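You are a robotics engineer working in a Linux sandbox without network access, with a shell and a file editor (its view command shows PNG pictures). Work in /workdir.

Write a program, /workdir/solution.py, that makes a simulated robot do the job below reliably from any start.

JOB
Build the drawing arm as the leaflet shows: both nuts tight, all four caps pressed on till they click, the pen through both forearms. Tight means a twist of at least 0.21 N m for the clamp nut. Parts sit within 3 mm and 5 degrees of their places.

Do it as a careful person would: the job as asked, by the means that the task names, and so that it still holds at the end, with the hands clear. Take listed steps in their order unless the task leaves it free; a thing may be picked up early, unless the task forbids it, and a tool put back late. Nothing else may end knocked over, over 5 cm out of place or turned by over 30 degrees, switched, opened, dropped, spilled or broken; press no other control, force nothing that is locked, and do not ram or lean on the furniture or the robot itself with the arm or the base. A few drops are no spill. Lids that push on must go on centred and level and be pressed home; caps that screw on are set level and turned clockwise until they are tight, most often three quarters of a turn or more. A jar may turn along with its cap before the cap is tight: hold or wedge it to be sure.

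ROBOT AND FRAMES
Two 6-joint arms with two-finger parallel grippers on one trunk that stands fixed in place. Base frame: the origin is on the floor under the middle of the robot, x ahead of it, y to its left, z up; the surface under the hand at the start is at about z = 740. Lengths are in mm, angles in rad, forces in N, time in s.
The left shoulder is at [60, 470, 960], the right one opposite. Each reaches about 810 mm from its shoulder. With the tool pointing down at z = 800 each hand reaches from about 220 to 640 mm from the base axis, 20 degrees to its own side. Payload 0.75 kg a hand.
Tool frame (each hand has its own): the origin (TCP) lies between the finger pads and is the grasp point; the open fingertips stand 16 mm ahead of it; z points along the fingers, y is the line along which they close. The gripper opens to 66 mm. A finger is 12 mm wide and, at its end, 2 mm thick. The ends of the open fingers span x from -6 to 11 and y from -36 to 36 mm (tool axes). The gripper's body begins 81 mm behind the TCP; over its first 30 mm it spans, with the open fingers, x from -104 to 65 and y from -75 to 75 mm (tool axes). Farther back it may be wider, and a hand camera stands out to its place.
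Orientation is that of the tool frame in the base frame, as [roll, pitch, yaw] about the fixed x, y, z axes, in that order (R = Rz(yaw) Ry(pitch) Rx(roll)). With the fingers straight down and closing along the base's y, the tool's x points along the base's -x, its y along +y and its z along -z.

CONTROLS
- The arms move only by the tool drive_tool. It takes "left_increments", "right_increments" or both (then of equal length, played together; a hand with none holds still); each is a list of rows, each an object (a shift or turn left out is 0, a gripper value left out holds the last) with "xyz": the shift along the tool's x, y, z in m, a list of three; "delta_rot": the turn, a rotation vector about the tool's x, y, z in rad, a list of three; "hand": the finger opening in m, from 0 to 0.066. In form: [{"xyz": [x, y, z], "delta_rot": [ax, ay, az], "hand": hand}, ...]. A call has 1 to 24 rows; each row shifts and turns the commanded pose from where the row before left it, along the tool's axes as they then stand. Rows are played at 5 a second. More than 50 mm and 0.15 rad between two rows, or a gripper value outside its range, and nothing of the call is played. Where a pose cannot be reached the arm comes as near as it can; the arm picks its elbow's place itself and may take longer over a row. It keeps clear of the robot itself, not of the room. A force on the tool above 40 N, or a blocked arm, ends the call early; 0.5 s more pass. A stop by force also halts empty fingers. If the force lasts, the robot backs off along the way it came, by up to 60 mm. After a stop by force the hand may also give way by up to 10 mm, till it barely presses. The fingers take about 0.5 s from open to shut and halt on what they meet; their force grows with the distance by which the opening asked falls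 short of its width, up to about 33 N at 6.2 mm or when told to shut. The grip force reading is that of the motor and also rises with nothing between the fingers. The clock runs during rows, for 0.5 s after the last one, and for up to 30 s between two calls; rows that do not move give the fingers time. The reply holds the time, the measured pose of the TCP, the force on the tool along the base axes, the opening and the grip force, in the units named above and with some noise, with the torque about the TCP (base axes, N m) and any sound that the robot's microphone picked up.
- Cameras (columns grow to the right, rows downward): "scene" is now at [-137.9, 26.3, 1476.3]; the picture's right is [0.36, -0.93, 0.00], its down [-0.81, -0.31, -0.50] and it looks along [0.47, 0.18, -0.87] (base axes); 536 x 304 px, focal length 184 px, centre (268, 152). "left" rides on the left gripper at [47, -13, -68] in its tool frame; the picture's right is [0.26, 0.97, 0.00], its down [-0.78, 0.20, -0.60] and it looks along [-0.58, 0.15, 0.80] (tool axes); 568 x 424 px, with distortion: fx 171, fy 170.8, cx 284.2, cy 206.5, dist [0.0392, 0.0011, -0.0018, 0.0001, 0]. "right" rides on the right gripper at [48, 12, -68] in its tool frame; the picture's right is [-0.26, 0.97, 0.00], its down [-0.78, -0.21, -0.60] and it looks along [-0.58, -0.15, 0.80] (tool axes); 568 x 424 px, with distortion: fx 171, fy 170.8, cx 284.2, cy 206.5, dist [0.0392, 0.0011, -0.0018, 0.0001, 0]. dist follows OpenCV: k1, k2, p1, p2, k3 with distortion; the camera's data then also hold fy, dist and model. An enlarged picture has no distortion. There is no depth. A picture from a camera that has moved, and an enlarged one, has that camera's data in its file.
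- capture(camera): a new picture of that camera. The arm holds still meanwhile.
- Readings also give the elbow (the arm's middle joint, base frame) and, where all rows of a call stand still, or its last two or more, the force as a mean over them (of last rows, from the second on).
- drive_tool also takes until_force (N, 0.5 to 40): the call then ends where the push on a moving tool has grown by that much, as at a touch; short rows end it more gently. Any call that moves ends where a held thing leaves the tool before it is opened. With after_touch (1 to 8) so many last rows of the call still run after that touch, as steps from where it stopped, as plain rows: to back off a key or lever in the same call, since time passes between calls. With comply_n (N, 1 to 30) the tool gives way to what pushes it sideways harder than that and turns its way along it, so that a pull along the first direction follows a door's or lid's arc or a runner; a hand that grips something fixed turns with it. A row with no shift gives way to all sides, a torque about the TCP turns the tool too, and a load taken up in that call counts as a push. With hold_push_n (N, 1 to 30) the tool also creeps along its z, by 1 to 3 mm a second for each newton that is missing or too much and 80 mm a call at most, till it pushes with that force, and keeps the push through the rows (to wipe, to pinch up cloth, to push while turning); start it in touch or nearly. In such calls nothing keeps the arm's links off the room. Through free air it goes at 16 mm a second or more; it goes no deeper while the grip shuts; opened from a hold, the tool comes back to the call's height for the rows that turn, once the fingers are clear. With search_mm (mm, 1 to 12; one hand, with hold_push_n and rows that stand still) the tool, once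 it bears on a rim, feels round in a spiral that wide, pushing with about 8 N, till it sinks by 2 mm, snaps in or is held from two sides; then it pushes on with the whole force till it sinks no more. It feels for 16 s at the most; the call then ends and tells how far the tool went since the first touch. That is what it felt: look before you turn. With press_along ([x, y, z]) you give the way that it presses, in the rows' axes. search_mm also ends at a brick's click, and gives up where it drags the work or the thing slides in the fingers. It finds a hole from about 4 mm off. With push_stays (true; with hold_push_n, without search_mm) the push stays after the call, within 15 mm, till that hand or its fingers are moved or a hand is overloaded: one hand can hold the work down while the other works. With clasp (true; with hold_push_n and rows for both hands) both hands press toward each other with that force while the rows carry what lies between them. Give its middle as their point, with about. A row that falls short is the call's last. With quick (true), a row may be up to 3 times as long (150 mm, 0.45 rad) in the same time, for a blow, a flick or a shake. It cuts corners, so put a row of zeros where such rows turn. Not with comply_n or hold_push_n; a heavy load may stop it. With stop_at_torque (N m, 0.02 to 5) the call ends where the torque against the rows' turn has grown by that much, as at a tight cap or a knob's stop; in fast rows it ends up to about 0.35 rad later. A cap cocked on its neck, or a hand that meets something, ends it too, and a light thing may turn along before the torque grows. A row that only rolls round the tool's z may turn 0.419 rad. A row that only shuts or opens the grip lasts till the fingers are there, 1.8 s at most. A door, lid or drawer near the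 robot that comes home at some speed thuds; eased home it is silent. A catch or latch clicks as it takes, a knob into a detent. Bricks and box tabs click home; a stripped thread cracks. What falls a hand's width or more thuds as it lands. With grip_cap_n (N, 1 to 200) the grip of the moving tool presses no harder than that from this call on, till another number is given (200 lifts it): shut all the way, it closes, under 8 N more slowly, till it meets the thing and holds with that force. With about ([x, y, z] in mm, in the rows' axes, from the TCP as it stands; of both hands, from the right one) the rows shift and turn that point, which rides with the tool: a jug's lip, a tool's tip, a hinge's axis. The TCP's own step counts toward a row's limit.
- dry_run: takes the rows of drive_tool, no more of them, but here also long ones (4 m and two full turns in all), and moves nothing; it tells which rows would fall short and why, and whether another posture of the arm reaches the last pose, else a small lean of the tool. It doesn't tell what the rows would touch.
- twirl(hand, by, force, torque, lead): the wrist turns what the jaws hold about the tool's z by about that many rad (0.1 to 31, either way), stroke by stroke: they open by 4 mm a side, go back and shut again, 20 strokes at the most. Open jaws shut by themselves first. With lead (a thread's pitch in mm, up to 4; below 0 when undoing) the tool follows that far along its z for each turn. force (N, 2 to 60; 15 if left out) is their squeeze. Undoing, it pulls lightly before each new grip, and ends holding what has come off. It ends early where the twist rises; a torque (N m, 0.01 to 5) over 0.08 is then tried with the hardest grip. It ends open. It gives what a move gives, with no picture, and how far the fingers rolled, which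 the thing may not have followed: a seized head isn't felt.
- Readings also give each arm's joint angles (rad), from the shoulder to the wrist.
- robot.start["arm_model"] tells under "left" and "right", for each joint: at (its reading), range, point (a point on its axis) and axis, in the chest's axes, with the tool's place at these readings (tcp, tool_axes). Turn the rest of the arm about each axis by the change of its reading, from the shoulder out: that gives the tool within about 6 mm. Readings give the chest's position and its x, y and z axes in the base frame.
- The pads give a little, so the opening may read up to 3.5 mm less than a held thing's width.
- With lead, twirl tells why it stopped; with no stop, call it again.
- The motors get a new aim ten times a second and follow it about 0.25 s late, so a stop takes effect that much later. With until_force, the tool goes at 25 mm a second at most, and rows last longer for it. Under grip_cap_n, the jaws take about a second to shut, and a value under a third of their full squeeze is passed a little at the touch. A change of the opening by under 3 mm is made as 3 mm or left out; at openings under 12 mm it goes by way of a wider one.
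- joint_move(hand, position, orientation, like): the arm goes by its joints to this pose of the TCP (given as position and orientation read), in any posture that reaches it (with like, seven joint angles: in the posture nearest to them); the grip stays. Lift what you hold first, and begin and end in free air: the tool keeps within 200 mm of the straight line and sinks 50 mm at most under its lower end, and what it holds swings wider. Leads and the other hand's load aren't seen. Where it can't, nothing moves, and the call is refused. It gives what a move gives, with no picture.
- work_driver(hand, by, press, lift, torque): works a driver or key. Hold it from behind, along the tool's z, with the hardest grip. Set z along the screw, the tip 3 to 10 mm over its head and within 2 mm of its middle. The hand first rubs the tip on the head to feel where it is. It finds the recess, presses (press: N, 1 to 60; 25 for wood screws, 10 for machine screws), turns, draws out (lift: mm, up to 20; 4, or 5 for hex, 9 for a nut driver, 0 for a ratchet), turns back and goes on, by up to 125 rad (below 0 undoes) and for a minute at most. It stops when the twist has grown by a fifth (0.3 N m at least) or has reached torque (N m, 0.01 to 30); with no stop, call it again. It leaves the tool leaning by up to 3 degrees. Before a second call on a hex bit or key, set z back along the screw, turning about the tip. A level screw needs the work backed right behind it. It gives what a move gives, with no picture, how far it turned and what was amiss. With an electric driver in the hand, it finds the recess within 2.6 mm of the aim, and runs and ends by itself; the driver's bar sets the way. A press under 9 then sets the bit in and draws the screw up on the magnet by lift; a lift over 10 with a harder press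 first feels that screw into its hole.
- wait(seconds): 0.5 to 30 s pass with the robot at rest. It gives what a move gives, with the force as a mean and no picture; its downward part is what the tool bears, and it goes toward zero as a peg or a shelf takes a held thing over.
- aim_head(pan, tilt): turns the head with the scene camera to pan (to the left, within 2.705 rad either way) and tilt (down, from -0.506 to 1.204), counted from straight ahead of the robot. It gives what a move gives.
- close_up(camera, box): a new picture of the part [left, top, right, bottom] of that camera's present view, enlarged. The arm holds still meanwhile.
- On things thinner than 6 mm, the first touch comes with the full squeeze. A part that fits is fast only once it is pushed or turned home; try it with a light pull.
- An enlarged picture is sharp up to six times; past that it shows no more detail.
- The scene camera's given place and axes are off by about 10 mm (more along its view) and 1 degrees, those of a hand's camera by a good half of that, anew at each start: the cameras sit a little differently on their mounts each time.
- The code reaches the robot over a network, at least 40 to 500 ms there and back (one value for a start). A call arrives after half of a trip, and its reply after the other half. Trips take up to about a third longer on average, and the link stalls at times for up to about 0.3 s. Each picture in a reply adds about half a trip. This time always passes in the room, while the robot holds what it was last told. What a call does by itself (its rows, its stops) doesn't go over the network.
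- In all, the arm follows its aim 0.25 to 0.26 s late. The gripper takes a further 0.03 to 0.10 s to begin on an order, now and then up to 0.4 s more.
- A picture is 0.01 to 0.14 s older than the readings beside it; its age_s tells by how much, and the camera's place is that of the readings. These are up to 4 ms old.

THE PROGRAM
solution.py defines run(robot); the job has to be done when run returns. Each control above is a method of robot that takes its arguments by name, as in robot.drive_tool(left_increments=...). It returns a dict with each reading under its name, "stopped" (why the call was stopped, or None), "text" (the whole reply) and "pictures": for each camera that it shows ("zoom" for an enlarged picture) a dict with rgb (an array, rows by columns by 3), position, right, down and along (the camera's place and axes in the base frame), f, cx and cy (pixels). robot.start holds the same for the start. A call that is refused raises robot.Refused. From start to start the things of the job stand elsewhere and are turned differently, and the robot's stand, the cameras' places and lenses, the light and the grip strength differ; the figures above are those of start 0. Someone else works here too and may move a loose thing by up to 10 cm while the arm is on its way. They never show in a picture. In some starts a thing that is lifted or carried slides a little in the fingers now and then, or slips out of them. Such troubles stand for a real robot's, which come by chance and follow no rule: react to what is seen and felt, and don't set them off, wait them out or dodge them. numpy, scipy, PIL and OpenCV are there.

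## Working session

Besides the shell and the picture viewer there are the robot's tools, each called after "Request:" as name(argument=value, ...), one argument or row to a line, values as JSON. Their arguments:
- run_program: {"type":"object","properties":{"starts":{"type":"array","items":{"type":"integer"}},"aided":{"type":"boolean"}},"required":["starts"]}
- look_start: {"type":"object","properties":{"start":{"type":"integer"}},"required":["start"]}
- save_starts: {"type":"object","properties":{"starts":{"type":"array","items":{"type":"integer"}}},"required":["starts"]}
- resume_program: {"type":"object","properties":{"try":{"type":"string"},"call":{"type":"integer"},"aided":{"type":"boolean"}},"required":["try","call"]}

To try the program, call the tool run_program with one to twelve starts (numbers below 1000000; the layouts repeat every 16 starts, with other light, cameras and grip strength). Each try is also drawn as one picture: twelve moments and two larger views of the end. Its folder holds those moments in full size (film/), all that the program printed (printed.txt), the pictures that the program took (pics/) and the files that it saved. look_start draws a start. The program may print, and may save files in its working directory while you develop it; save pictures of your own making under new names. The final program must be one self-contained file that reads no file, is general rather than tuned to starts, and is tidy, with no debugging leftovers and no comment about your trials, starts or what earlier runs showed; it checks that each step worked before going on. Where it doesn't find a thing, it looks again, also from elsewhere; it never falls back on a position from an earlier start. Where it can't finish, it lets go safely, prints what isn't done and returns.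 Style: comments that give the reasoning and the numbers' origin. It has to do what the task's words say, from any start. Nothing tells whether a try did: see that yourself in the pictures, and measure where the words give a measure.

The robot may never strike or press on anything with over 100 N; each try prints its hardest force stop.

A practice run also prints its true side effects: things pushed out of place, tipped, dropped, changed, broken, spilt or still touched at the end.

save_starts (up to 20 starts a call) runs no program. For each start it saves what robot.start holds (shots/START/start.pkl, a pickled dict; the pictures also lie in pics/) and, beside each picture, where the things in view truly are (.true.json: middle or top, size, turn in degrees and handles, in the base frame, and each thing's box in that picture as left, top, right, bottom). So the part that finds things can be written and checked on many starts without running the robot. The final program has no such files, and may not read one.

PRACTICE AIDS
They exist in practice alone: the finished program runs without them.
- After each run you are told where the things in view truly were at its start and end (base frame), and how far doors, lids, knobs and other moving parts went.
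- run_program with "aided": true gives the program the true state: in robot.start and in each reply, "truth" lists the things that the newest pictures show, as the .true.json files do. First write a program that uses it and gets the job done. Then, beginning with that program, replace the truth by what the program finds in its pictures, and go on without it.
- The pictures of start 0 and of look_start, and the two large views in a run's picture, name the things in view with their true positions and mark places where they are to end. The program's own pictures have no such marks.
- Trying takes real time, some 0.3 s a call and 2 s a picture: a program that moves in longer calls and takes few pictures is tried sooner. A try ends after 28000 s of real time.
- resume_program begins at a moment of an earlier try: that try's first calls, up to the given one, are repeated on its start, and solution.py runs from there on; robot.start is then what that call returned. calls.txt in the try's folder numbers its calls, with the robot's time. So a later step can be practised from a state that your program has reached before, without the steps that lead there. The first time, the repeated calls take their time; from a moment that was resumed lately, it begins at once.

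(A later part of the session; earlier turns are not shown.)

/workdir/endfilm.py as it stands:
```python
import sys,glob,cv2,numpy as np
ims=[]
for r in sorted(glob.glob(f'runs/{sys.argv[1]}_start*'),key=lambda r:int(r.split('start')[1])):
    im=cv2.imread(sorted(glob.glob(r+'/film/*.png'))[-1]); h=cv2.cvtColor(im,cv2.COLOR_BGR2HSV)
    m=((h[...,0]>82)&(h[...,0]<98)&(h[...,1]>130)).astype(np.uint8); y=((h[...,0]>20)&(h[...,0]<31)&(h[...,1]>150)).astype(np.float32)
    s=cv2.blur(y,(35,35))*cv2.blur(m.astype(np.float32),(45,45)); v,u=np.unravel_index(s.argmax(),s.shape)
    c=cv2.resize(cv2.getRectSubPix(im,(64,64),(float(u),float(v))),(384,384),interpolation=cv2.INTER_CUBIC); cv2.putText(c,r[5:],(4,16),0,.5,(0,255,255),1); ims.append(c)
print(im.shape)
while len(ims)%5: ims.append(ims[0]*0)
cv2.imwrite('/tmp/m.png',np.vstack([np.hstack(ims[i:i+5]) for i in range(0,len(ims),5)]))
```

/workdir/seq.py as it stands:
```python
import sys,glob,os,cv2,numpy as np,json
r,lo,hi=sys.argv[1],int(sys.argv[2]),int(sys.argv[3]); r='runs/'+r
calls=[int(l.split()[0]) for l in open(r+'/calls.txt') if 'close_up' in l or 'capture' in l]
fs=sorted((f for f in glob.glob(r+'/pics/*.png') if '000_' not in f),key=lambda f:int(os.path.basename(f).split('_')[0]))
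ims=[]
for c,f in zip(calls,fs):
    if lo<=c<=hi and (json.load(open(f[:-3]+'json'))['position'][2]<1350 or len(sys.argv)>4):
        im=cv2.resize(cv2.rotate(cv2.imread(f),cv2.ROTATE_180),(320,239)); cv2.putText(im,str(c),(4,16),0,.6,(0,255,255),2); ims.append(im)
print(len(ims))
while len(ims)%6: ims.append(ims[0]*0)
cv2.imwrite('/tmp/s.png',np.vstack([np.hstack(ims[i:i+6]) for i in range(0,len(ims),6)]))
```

Request:
run_program(
  starts=[105,106,107,108,109,110,111,112,113,114],
)

```text
start 105: the program ran to its end; ended at 1849 s after 836 calls; force stops 0; side effects: none; picture: runs/035_start105/film.png
truly, at the start (base frame, mm): drawing slate middle [365.0, 300.0, 761.0], turned -90.0 degrees; servo motor middle [264.0, 106.0, 775.0], turned 129.0 degrees; upper arm middle [485.0, 397.0, 768.0], turned -90.0 degrees; spacer ring middle [447.0, -223.0, 755.0], turned -128.0 degrees; footed forearm middle [565.0, 381.0, 775.0], turned -90.0 degrees; servo motor middle [299.0, -192.0, 780.0], turned 139.0 degrees; upper arm middle [430.0, 397.0, 768.0], turned -90.0 degrees; spacer ring middle [510.0, -409.0, 745.0], turned -164.0 degrees; plain forearm middle [495.0, -204.0, 763.0], turned -90.0 degrees; clamp bar middle [575.0, -190.0, 762.0], turned -90.0 degrees; felt pen middle [574.0, -320.0, 802.0], turned -90.0 degrees; shaft cap middle [417.0, 177.0, 756.0], turned 34.0 degrees; elbow cap middle [259.0, -298.0, 746.0], turned 32.0 degrees; clamp nut middle [520.0, 186.0, 757.0], turned 28.0 degrees; shaft cap middle [297.0, 266.0, 756.0], turned 108.0 degrees; elbow cap middle [353.0, -408.0, 746.0], turned 143.0 degrees
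truly, at the end (base frame, mm): drawing slate middle [322.0, 9.0, 763.0], turned -92.0 degrees; servo motor middle [448.0, -25.0, 790.0], turned -92.0 degrees; upper arm middle [419.0, 59.0, 815.0], turned 132.0 degrees; spacer ring middle [397.0, 83.0, 820.0], turned -172.0 degrees; footed forearm middle [359.0, 46.0, 790.0], turned -136.0 degrees; servo motor middle [451.0, 34.0, 790.0], turned -92.0 degrees; upper arm middle [415.0, -47.0, 815.0], turned -137.0 degrees; spacer ring middle [391.0, -70.0, 809.0], turned 54.0 degrees; plain forearm middle [356.0, -29.0, 821.0], turned 131.0 degrees; clamp bar middle [463.0, 5.0, 800.0], turned -92.0 degrees; felt pen middle [322.0, 10.0, 818.0], turned -118.0 degrees; shaft cap middle [438.0, -25.0, 819.0], turned 128.0 degrees; elbow cap middle [397.0, 84.0, 831.0], turned -178.0 degrees; clamp nut middle [466.0, 61.0, 810.0], turned -27.0 degrees; shaft cap middle [441.0, 35.0, 819.0], turned -135.0 degrees; elbow cap middle [391.0, -70.0, 831.0], turned 63.0 degrees
The drawing arm is built.

start 106: the program ran to its end; ended at 2195 s after 936 calls; force stops 0; side effects: none; picture: runs/035_start106/film.png
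truly, at the start (base frame, mm): drawing slate middle [415.0, 250.0, 761.0], turned -90.0 degrees; servo motor middle [500.0, 145.0, 780.0], turned 49.0 degrees; upper arm middle [535.0, 348.0, 768.0], turned -90.0 degrees; spacer ring middle [451.0, -151.0, 755.0], turned 162.0 degrees; footed forearm middle [615.0, 332.0, 775.0], turned -90.0 degrees; servo motor middle [362.0, -238.0, 780.0], turned 117.0 degrees; upper arm middle [480.0, 348.0, 768.0], turned -90.0 degrees; spacer ring middle [470.0, -300.0, 755.0], turned -90.0 degrees; plain forearm middle [545.0, -253.0, 763.0], turned -90.0 degrees; clamp bar middle [625.0, -240.0, 762.0], turned -90.0 degrees; felt pen middle [624.0, -370.0, 802.0], turned -90.0 degrees; shaft cap middle [323.0, -33.0, 746.0], turned -16.0 degrees; elbow cap middle [320.0, -393.0, 746.0], turned 166.0 degrees; clamp nut middle [659.0, 205.0, 757.0], turned 92.0 degrees; shaft cap middle [323.0, 205.0, 746.0], turned -164.0 degrees; elbow cap middle [405.0, -350.0, 756.0], turned -90.0 degrees
truly, at the end (base frame, mm): drawing slate middle [331.0, 4.0, 763.0], turned -89.0 degrees; servo motor middle [459.0, 36.0, 790.0], turned -89.0 degrees; upper arm middle [427.0, 60.0, 816.0], turned 132.0 degrees; spacer ring middle [405.0, 84.0, 821.0], turned 133.0 degrees; footed forearm middle [371.0, 44.0, 791.0], turned -131.0 degrees; servo motor middle [461.0, -24.0, 790.0], turned -89.0 degrees; upper arm middle [429.0, -48.0, 815.0], turned -132.0 degrees; spacer ring middle [407.0, -72.0, 809.0], turned -4.0 degrees; plain forearm middle [371.0, -33.0, 820.0], turned 132.0 degrees; clamp bar middle [474.0, 7.0, 800.0], turned -89.0 degrees; felt pen middle [337.0, 5.0, 818.0], turned -77.0 degrees; shaft cap middle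 [451.0, -24.0, 819.0], turned 50.0 degrees; clamp nut middle [473.0, 64.0, 810.0], turned -175.0 degrees; shaft cap middle [449.0, 36.0, 819.0], turned 2.0 degrees; elbow cap middle [405.0, 84.0, 833.0], turned 153.0 degrees; clamp nut middle [475.0, -50.0, 811.0], turned -139.0 degrees
Could not fit the left elbow cap: the fingers missed the elbow cap.
The drawing arm is built.

start 107: the program ran to its end; ended at 1804 s after 841 calls; force stops 0; side effects: none; picture: runs/035_start107/film.png
truly, at the start (base frame, mm): drawing slate middle [365.0, 300.0, 761.0], turned -90.0 degrees; servo motor middle [301.0, -13.0, 780.0], turned -87.0 degrees; upper arm middle [485.0, 397.0, 768.0], turned -90.0 degrees; spacer ring middle [421.0, -159.0, 755.0], turned -76.0 degrees; footed forearm middle [565.0, 381.0, 775.0], turned -90.0 degrees; servo motor middle [457.0, -84.0, 780.0], turned -10.0 degrees; upper arm middle [430.0, 397.0, 768.0], turned -90.0 degrees; spacer ring middle [420.0, -250.0, 755.0], turned -90.0 degrees; plain forearm middle [495.0, -204.0, 763.0], turned -90.0 degrees; clamp bar middle [575.0, -190.0, 762.0], turned -90.0 degrees; felt pen middle [574.0, -320.0, 802.0], turned -90.0 degrees; shaft cap middle [305.0, 155.0, 756.0], turned -114.0 degrees; elbow cap middle [355.0, -250.0, 756.0], turned -90.0 degrees; clamp nut middle [635.0, 320.0, 757.0], turned 170.0 degrees; shaft cap middle [328.0, 62.0, 756.0], turned 132.0 degrees; elbow cap middle [326.0, -408.0, 746.0], turned -160.0 degrees
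truly, at the end (base frame, mm): drawing slate middle [321.0, 5.0, 763.0], turned -89.0 degrees; servo motor middle [450.0, -23.0, 790.0], turned -89.0 degrees; upper arm middle [417.0, -47.0, 815.0], turned -134.0 degrees; footed forearm middle [359.0, 45.0, 791.0], turned -133.0 degrees; servo motor middle [450.0, 37.0, 790.0], turned -89.0 degrees; upper arm middle [418.0, 61.0, 815.0], turned 133.0 degrees; spacer ring middle [395.0, -70.0, 809.0], turned -22.0 degrees; plain forearm middle [359.0, -30.0, 820.0], turned 132.0 degrees; clamp bar middle [463.0, 8.0, 800.0], turned -89.0 degrees; felt pen middle [325.0, 8.0, 818.0], turned -47.0 degrees; shaft cap middle [440.0, -23.0, 819.0], turned -50.0 degrees; elbow cap middle [395.0, 85.0, 832.0], turned 55.0 degrees; clamp nut middle [463.0, 64.0, 810.0], turned -46.0 degrees; shaft cap middle [440.0, 37.0, 819.0], turned -22.0 degrees; elbow cap middle [395.0, -70.0, 831.0], turned -120.0 degrees; clamp nut middle [465.0, -50.0, 811.0], turned 33.0 degrees
The drawing arm is built.

start 108: the program ran to its end; ended at 1767 s after 846 calls; force stops 0; side effects: none; picture: runs/035_start108/film.png
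truly, at the start (base frame, mm): drawing slate middle [315.0, 150.0, 761.0], turned -90.0 degrees; servo motor middle [408.0, 54.0, 780.0], turned -128.0 degrees; upper arm middle [435.0, 247.0, 768.0], turned -90.0 degrees; spacer ring middle [265.0, -250.0, 755.0], turned 60.0 degrees; footed forearm middle [515.0, 231.0, 775.0], turned -90.0 degrees; servo motor middle [282.0, -295.0, 780.0], turned 66.0 degrees; upper arm middle [380.0, 247.0, 768.0], turned -90.0 degrees; spacer ring middle [370.0, -400.0, 755.0], turned -90.0 degrees; plain forearm middle [445.0, -354.0, 763.0], turned -90.0 degrees; clamp bar middle [525.0, -340.0, 762.0], turned -90.0 degrees; felt pen middle [524.0, -470.0, 802.0], turned -90.0 degrees; shaft cap middle [312.0, 37.0, 756.0], turned 130.0 degrees; elbow cap middle [305.0, -400.0, 756.0], turned -90.0 degrees; clamp nut middle [497.0, 64.0, 757.0], turned -64.0 degrees; elbow cap middle [374.0, -558.0, 746.0], turned 37.0 degrees; clamp nut middle [445.0, -470.0, 757.0], turned -90.0 degrees
truly, at the end (base frame, mm): drawing slate middle [322.0, -19.0, 763.0], turned -91.0 degrees; servo motor middle [451.0, 8.0, 790.0], turned -91.0 degrees; upper arm middle [416.0, -74.0, 815.0], turned -136.0 degrees; spacer ring middle [397.0, 57.0, 820.0], turned -35.0 degrees; footed forearm middle [360.0, 18.0, 791.0], turned -134.0 degrees; servo motor middle [450.0, -51.0, 790.0], turned -91.0 degrees; upper arm middle [419.0, 33.0, 815.0], turned 133.0 degrees; spacer ring middle [393.0, -97.0, 809.0], turned -66.0 degrees; plain forearm middle [358.0, -57.0, 820.0], turned 131.0 degrees; clamp bar middle [465.0, -21.0, 800.0], turned -91.0 degrees; felt pen middle [324.0, -18.0, 818.0], turned 77.0 degrees; shaft cap middle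 [440.0, -51.0, 819.0], turned -135.0 degrees; elbow cap middle [397.0, 57.0, 832.0], turned -135.0 degrees; clamp nut middle [465.0, 35.0, 811.0], turned -135.0 degrees; elbow cap middle [393.0, -97.0, 831.0], turned 62.0 degrees; clamp nut middle [463.0, -79.0, 810.0], turned 149.0 degrees
The drawing arm is built.

start 109: the program ran to its end; ended at 2646 s after 1115 calls; force stops 0; side effects: none; picture: runs/035_start109/film.png
truly, at the start (base frame, mm): drawing slate middle [465.0, 100.0, 761.0], turned -90.0 degrees; servo motor middle [460.0, -3.0, 780.0], turned -20.0 degrees; upper arm middle [585.0, 197.0, 768.0], turned -90.0 degrees; spacer ring middle [475.0, -322.0, 755.0], turned 110.0 degrees; footed forearm middle [665.0, 181.0, 775.0], turned -90.0 degrees; servo motor middle [394.0, -236.0, 780.0], turned -172.0 degrees; upper arm middle [530.0, 197.0, 768.0], turned -90.0 degrees; spacer ring middle [520.0, -450.0, 755.0], turned -90.0 degrees; plain forearm middle [595.0, -404.0, 763.0], turned -90.0 degrees; clamp bar middle [675.0, -390.0, 762.0], turned -90.0 degrees; felt pen middle [674.0, -520.0, 802.0], turned -90.0 degrees; shaft cap middle [545.0, 14.0, 756.0], turned 113.0 degrees; elbow cap middle [455.0, -450.0, 756.0], turned -90.0 degrees; clamp nut middle [655.0, 48.0, 757.0], turned -178.0 degrees; shaft cap middle [406.0, -26.0, 756.0], turned -48.0 degrees; elbow cap middle [357.0, -454.0, 746.0], turned 72.0 degrees
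truly, at the end (base frame, mm): drawing slate middle [365.0, -76.0, 763.0], turned -95.0 degrees; servo motor middle [496.0, -57.0, 790.0], turned -94.0 degrees; upper arm middle [457.0, -138.0, 815.0], turned -138.0 degrees; footed forearm middle [404.0, -44.0, 790.0], turned -137.0 degrees; servo motor middle [491.0, -117.0, 790.0], turned -94.0 degrees; upper arm middle [465.0, -32.0, 815.0], turned 131.0 degrees; plain forearm middle [399.0, -118.0, 821.0], turned 129.0 degrees; clamp bar middle [507.0, -88.0, 800.0], turned -96.0 degrees; felt pen middle [367.0, -78.0, 818.0], turned -149.0 degrees; shaft cap middle [481.0, -116.0, 819.0], turned 66.0 degrees; elbow cap middle [432.0, -160.0, 831.0], turned 32.0 degrees; clamp nut middle [512.0, -31.0, 811.0], turned 44.0 degrees; shaft cap middle [486.0, -56.0, 819.0], turned -3.0 degrees; elbow cap middle [443.0, -7.0, 832.0], turned 124.0 degrees
Could not fit the left elbow cap: the fingers missed the elbow cap.
Could not fit the right elbow cap: the elbow cap has turned in the hand.
Could not press the right elbow cap home: joint_move was refused: it found no way there; nothing moved.
The drawing arm is built.

start 110: the program ran to its end; ended at 2168 s after 931 calls; force stops 0; side effects: none; picture: runs/035_start110/film.png
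truly, at the start (base frame, mm): drawing slate middle [365.0, 200.0, 761.0], turned -90.0 degrees; servo motor middle [308.0, -32.0, 780.0], turned 0.0 degrees; upper arm middle [485.0, 298.0, 768.0], turned -90.0 degrees; spacer ring middle [306.0, -253.0, 755.0], turned 65.0 degrees; footed forearm middle [565.0, 282.0, 775.0], turned -90.0 degrees; servo motor middle [260.0, -99.0, 774.0], turned 82.0 degrees; upper arm middle [430.0, 298.0, 768.0], turned -90.0 degrees; spacer ring middle [420.0, -350.0, 755.0], turned -90.0 degrees; plain forearm middle [495.0, -303.0, 763.0], turned -90.0 degrees; clamp bar middle [575.0, -290.0, 762.0], turned -90.0 degrees; felt pen middle [574.0, -420.0, 802.0], turned -90.0 degrees; shaft cap middle [348.0, 94.0, 756.0], turned 85.0 degrees; elbow cap middle [355.0, -350.0, 756.0], turned -90.0 degrees; clamp nut middle [579.0, 176.0, 757.0], turned 132.0 degrees; shaft cap middle [470.0, 216.0, 756.0], turned 83.0 degrees; elbow cap middle [355.0, -400.0, 756.0], turned -90.0 degrees
truly, at the end (base frame, mm): drawing slate middle [324.0, -8.0, 763.0], turned -93.0 degrees; servo motor middle [454.0, 14.0, 790.0], turned -93.0 degrees; upper arm middle [423.0, 40.0, 815.0], turned 131.0 degrees; spacer ring middle [401.0, 64.0, 820.0], turned -30.0 degrees; footed forearm middle [363.0, 26.0, 791.0], turned -135.0 degrees; servo motor middle [451.0, -45.0, 790.0], turned -93.0 degrees; upper arm middle [417.0, -67.0, 815.0], turned -137.0 degrees; spacer ring middle [393.0, -89.0, 809.0], turned -74.0 degrees; plain forearm middle [359.0, -49.0, 821.0], turned 130.0 degrees; clamp bar middle [467.0, -16.0, 800.0], turned -93.0 degrees; felt pen middle [327.0, -9.0, 818.0], turned -81.0 degrees; shaft cap middle [441.0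, -45.0, 819.0], turned 114.0 degrees; clamp nut middle [469.0, 41.0, 811.0], turned 107.0 degrees; clamp nut middle [463.0, -73.0, 810.0], turned 7.0 degrees
The drawing arm is built.

start 111: the program ran to its end; ended at 2902 s after 1298 calls; force stops 0; side effects: none; picture: runs/035_start111/film.png
truly, at the start (base frame, mm): drawing slate middle [465.0, 200.0, 761.0], turned -90.0 degrees; servo motor middle [533.0, 106.0, 780.0], turned -122.0 degrees; upper arm middle [585.0, 298.0, 768.0], turned -90.0 degrees; spacer ring middle [461.0, -275.0, 755.0], turned 52.0 degrees; footed forearm middle [665.0, 282.0, 775.0], turned -90.0 degrees; servo motor middle [394.0, -153.0, 780.0], turned 39.0 degrees; upper arm middle [530.0, 298.0, 768.0], turned -90.0 degrees; spacer ring middle [520.0, -350.0, 755.0], turned -90.0 degrees; plain forearm middle [595.0, -303.0, 763.0], turned -90.0 degrees; clamp bar middle [675.0, -290.0, 762.0], turned -90.0 degrees; felt pen middle [674.0, -420.0, 802.0], turned -90.0 degrees; shaft cap middle [534.0, 190.0, 756.0], turned -17.0 degrees; elbow cap middle [370.0, -347.0, 746.0], turned 83.0 degrees; clamp nut middle [702.0, 184.0, 757.0], turned -154.0 degrees; shaft cap middle [445.0, 89.0, 756.0], turned 8.0 degrees; elbow cap middle [455.0, -400.0, 756.0], turned -90.0 degrees
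truly, at the end (base frame, mm): drawing slate middle [364.0, -8.0, 763.0], turned -94.0 degrees; servo motor middle [494.0, 13.0, 790.0], turned -94.0 degrees; upper arm middle [463.0, 39.0, 815.0], turned 130.0 degrees; spacer ring middle [442.0, 64.0, 819.0], turned -14.0 degrees; footed forearm middle [404.0, 26.0, 790.0], turned -135.0 degrees; servo motor middle [490.0, -47.0, 790.0], turned -94.0 degrees; upper arm middle [456.0, -68.0, 815.0], turned -139.0 degrees; spacer ring middle [432.0, -89.0, 809.0], turned -77.0 degrees; plain forearm middle [390.0, -55.0, 815.0], turned 141.0 degrees; clamp bar middle [506.0, -17.0, 800.0], turned -95.0 degrees; felt pen middle [367.0, -9.0, 818.0], turned -115.0 degrees; shaft cap middle [480.0, -46.0, 819.0], turned 34.0 degrees; clamp nut middle [510.0, 39.0, 810.0], turned -163.0 degrees; shaft cap middle [484.0, 14.0, 819.0], turned -69.0 degrees
Could not fit the right nut: the nut is not where it was.
Could not fit the pen: the pen is not in the hand as it should be.
Could not fit the pen: the pen is not in the hand as it should be.
Could not fit the pen: the pen is not where it was.
Could not fit the pen: the pen is not in its place.
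Could not fit the pen: the pen is not in the hand as it should be.
Could not fit the pen: the pen is not in its place.
The drawing arm is built.

start 112: the program ran to its end; ended at 1257 s after 537 calls; force stops 0; side effects: none; picture: runs/035_start112/film.png
truly, at the start (base frame, mm): drawing slate middle [365.0, 300.0, 761.0], turned -90.0 degrees; servo motor middle [291.0, 183.0, 780.0], turned -28.0 degrees; upper arm middle [485.0, 397.0, 768.0], turned -90.0 degrees; spacer ring middle [342.0, -90.0, 755.0], turned 53.0 degrees; footed forearm middle [565.0, 381.0, 775.0], turned -90.0 degrees; servo motor middle [363.0, -142.0, 780.0], turned -24.0 degrees; upper arm middle [430.0, 397.0, 768.0], turned -90.0 degrees; spacer ring middle [273.0, -289.0, 745.0], turned 17.0 degrees; plain forearm middle [495.0, -204.0, 763.0], turned -90.0 degrees; clamp bar middle [575.0, -190.0, 762.0], turned -90.0 degrees; felt pen middle [574.0, -320.0, 802.0], turned -90.0 degrees; shaft cap middle [450.0, 209.0, 756.0], turned -135.0 degrees; elbow cap middle [271.0, -237.0, 747.0], turned 97.0 degrees; clamp nut middle [555.0, 287.0, 757.0], turned 26.0 degrees; shaft cap middle [382.0, 201.0, 756.0], turned 138.0 degrees; elbow cap middle [244.0, -318.0, 747.0], turned 75.0 degrees
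truly, at the end (base frame, mm): drawing slate middle [375.0, -161.0, 763.0], turned -21.0 degrees; servo motor middle [395.0, -30.0, 790.0], turned -22.0 degrees; upper arm middle [485.0, 397.0, 768.0], turned -90.0 degrees; spacer ring middle [481.0, -192.0, 755.0], turned -138.0 degrees; footed forearm middle [565.0, 381.0, 775.0], turned -90.0 degrees; servo motor middle [450.0, -52.0, 790.0], turned -21.0 degrees; upper arm middle [430.0, 397.0, 768.0], turned -90.0 degrees; spacer ring middle [273.0, -289.0, 745.0], turned 17.0 degrees; plain forearm middle [497.0, -204.0, 763.0], turned -90.0 degrees; clamp bar middle [427.0, -28.0, 801.0], turned -21.0 degrees; felt pen middle [578.0, -321.0, 802.0], turned -90.0 degrees; shaft cap middle [451.0, 209.0, 756.0], turned -135.0 degrees; elbow cap middle [271.0, -237.0, 747.0], turned 97.0 degrees; clamp nut middle [375.0, -7.0, 810.0], turned -122.0 degrees; shaft cap middle [383.0, 201.0, 756.0], turned 138.0 degrees; elbow cap middle [244.0, -318.0, 747.0], turned 75.0 degrees
Could not run the right nut down: the base is not where it was.
Could not run the right nut down: the base is not where it was.
Could not run the right nut down: the base is not where it was.
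Could not run the right nut down: the base is not where it was.
Could not run the right nut down: the base is not where it was.
Could not run the right nut down: the base is not where it was.
Could not run the right nut down: the base is not where it was.
Could not run the right nut down: the base is not where it was.
Not done: run the right nut down; tighten the right nut; tighten the left nut; fit the left upper arm; fit the right upper arm; fit the left shaft cap; press the left shaft cap home; fit the right shaft cap; press the right shaft cap home; fit the right ring; fit the footed forearm; fit the left ring; fit the plain forearm; fit the left elbow cap; press the left elbow cap home; fit the right elbow cap; press the right elbow cap home; line up the footed forearm; line up the plain forearm; fit the pen.

start 113: the program ran to its end; ended at 1851 s after 908 calls; force stops 0; side effects: none; picture: runs/035_start113/film.png
truly, at the start (base frame, mm): drawing slate middle [365.0, 250.0, 761.0], turned -90.0 degrees; servo motor middle [481.0, 260.0, 780.0], turned 44.0 degrees; upper arm middle [485.0, 347.0, 768.0], turned -90.0 degrees; spacer ring middle [463.0, -135.0, 755.0], turned -165.0 degrees; footed forearm middle [565.0, 331.0, 775.0], turned -90.0 degrees; servo motor middle [351.0, -185.0, 780.0], turned -80.0 degrees; upper arm middle [430.0, 347.0, 768.0], turned -90.0 degrees; spacer ring middle [420.0, -300.0, 755.0], turned -90.0 degrees; plain forearm middle [495.0, -254.0, 763.0], turned -90.0 degrees; clamp bar middle [575.0, -240.0, 762.0], turned -90.0 degrees; felt pen middle [574.0, -370.0, 802.0], turned -90.0 degrees; shaft cap middle [359.0, 142.0, 756.0], turned -111.0 degrees; elbow cap middle [258.0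, -306.0, 746.0], turned -11.0 degrees; clamp nut middle [621.0, 270.0, 757.0], turned -85.0 degrees; shaft cap middle [304.0, 77.0, 756.0], turned 149.0 degrees; elbow cap middle [355.0, -350.0, 756.0], turned -90.0 degrees
truly, at the end (base frame, mm): drawing slate middle [329.0, -4.0, 763.0], turned -92.0 degrees; servo motor middle [458.0, 23.0, 790.0], turned -91.0 degrees; upper arm middle [423.0, -58.0, 815.0], turned -136.0 degrees; spacer ring middle [404.0, 73.0, 819.0], turned 132.0 degrees; footed forearm middle [367.0, 34.0, 790.0], turned -135.0 degrees; servo motor middle [457.0, -36.0, 790.0], turned -91.0 degrees; upper arm middle [426.0, 48.0, 815.0], turned 132.0 degrees; spacer ring middle [400.0, -81.0, 809.0], turned -60.0 degrees; plain forearm middle [365.0, -41.0, 821.0], turned 131.0 degrees; clamp bar middle [471.0, -6.0, 800.0], turned -92.0 degrees; felt pen middle [330.0, -2.0, 818.0], turned -51.0 degrees; shaft cap middle [447.0, -36.0, 819.0], turned 166.0 degrees; clamp nut middle [473.0, 50.0, 810.0], turned 145.0 degrees; shaft cap middle [448.0, 24.0, 819.0], turned 141.0 degrees; clamp nut middle [470.0, -64.0, 811.0], turned -39.0 degrees
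Could not fit the left servo: the servo has turned in the hand.
Could not fit the slate: the slate is not in its place.
The drawing arm is built.

start 114: the program ran to its end; ended at 2025 s after 1011 calls; force stops 0; side effects: none; picture: runs/035_start114/film.png
truly, at the start (base frame, mm): drawing slate middle [365.0, 250.0, 761.0], turned -90.0 degrees; servo motor middle [313.0, 34.0, 780.0], turned 159.0 degrees; upper arm middle [485.0, 348.0, 768.0], turned -90.0 degrees; spacer ring middle [308.0, -133.0, 755.0], turned 150.0 degrees; footed forearm middle [565.0, 332.0, 775.0], turned -90.0 degrees; servo motor middle [439.0, -199.0, 780.0], turned 87.0 degrees; upper arm middle [430.0, 348.0, 768.0], turned -90.0 degrees; plain forearm middle [495.0, -253.0, 763.0], turned -90.0 degrees; clamp bar middle [575.0, -240.0, 762.0], turned -90.0 degrees; felt pen middle [574.0, -370.0, 802.0], turned -90.0 degrees; shaft cap middle [361.0, 168.0, 756.0], turned 156.0 degrees; elbow cap middle [355.0, -300.0, 756.0], turned -90.0 degrees; clamp nut middle [671.0, 304.0, 747.0], turned -83.0 degrees; shaft cap middle [480.0, 183.0, 756.0], turned -20.0 degrees; elbow cap middle [314.0, -451.0, 746.0], turned -10.0 degrees; clamp nut middle [456.0, -468.0, 747.0], turned 140.0 degrees
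truly, at the end (base frame, mm): drawing slate middle [365.0, 69.0, 763.0], turned -57.0 degrees; servo motor middle [457.0, 165.0, 790.0], turned -58.0 degrees; upper arm middle [417.0, 167.0, 815.0], turned 166.0 degrees; spacer ring middle [385.0, 175.0, 819.0], turned 36.0 degrees; footed forearm middle [377.0, 122.0, 790.0], turned -99.0 degrees; servo motor middle [491.0, 113.0, 790.0], turned -57.0 degrees; upper arm middle [476.0, 75.0, 814.0], turned -102.0 degrees; plain forearm middle [418.0, 57.0, 820.0], turned 164.0 degrees; clamp bar middle [1011.0, 903.0, 734.0], turned 107.0 degrees; felt pen middle [369.0, 71.0, 818.0], turned -98.0 degrees; shaft cap middle [483.0, 106.0, 819.0], turned -151.0 degrees; clamp nut middle [455.0, 195.0, 810.0], turned -33.0 degrees; shaft cap middle [449.0, 159.0, 819.0], turned 98.0 degrees; clamp nut middle [516.0, 99.0, 811.0], turned -137.0 degrees
Could not fit the right nut: the nut is not where it was.
Could not fit the right nut: the right arm was stopped: stopped in row 16 (right hand): the held thing left the tool; the commanded pose is now the measured one.
The drawing arm is built.
```

```bash
cd /workdir; python3 endfilm.py 035; python3 seq.py 035_start112 255 470; cp /tmp/s.png /tmp/s112.png; python3 seq.py 035_start111 1040 1298; cp /tmp/s.png /tmp/s111.png; python3 seq.py 035_start114 300 560; cp /tmp/s.png /tmp/s114.png
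```

```text
(400, 640, 3)
30
36
35
```

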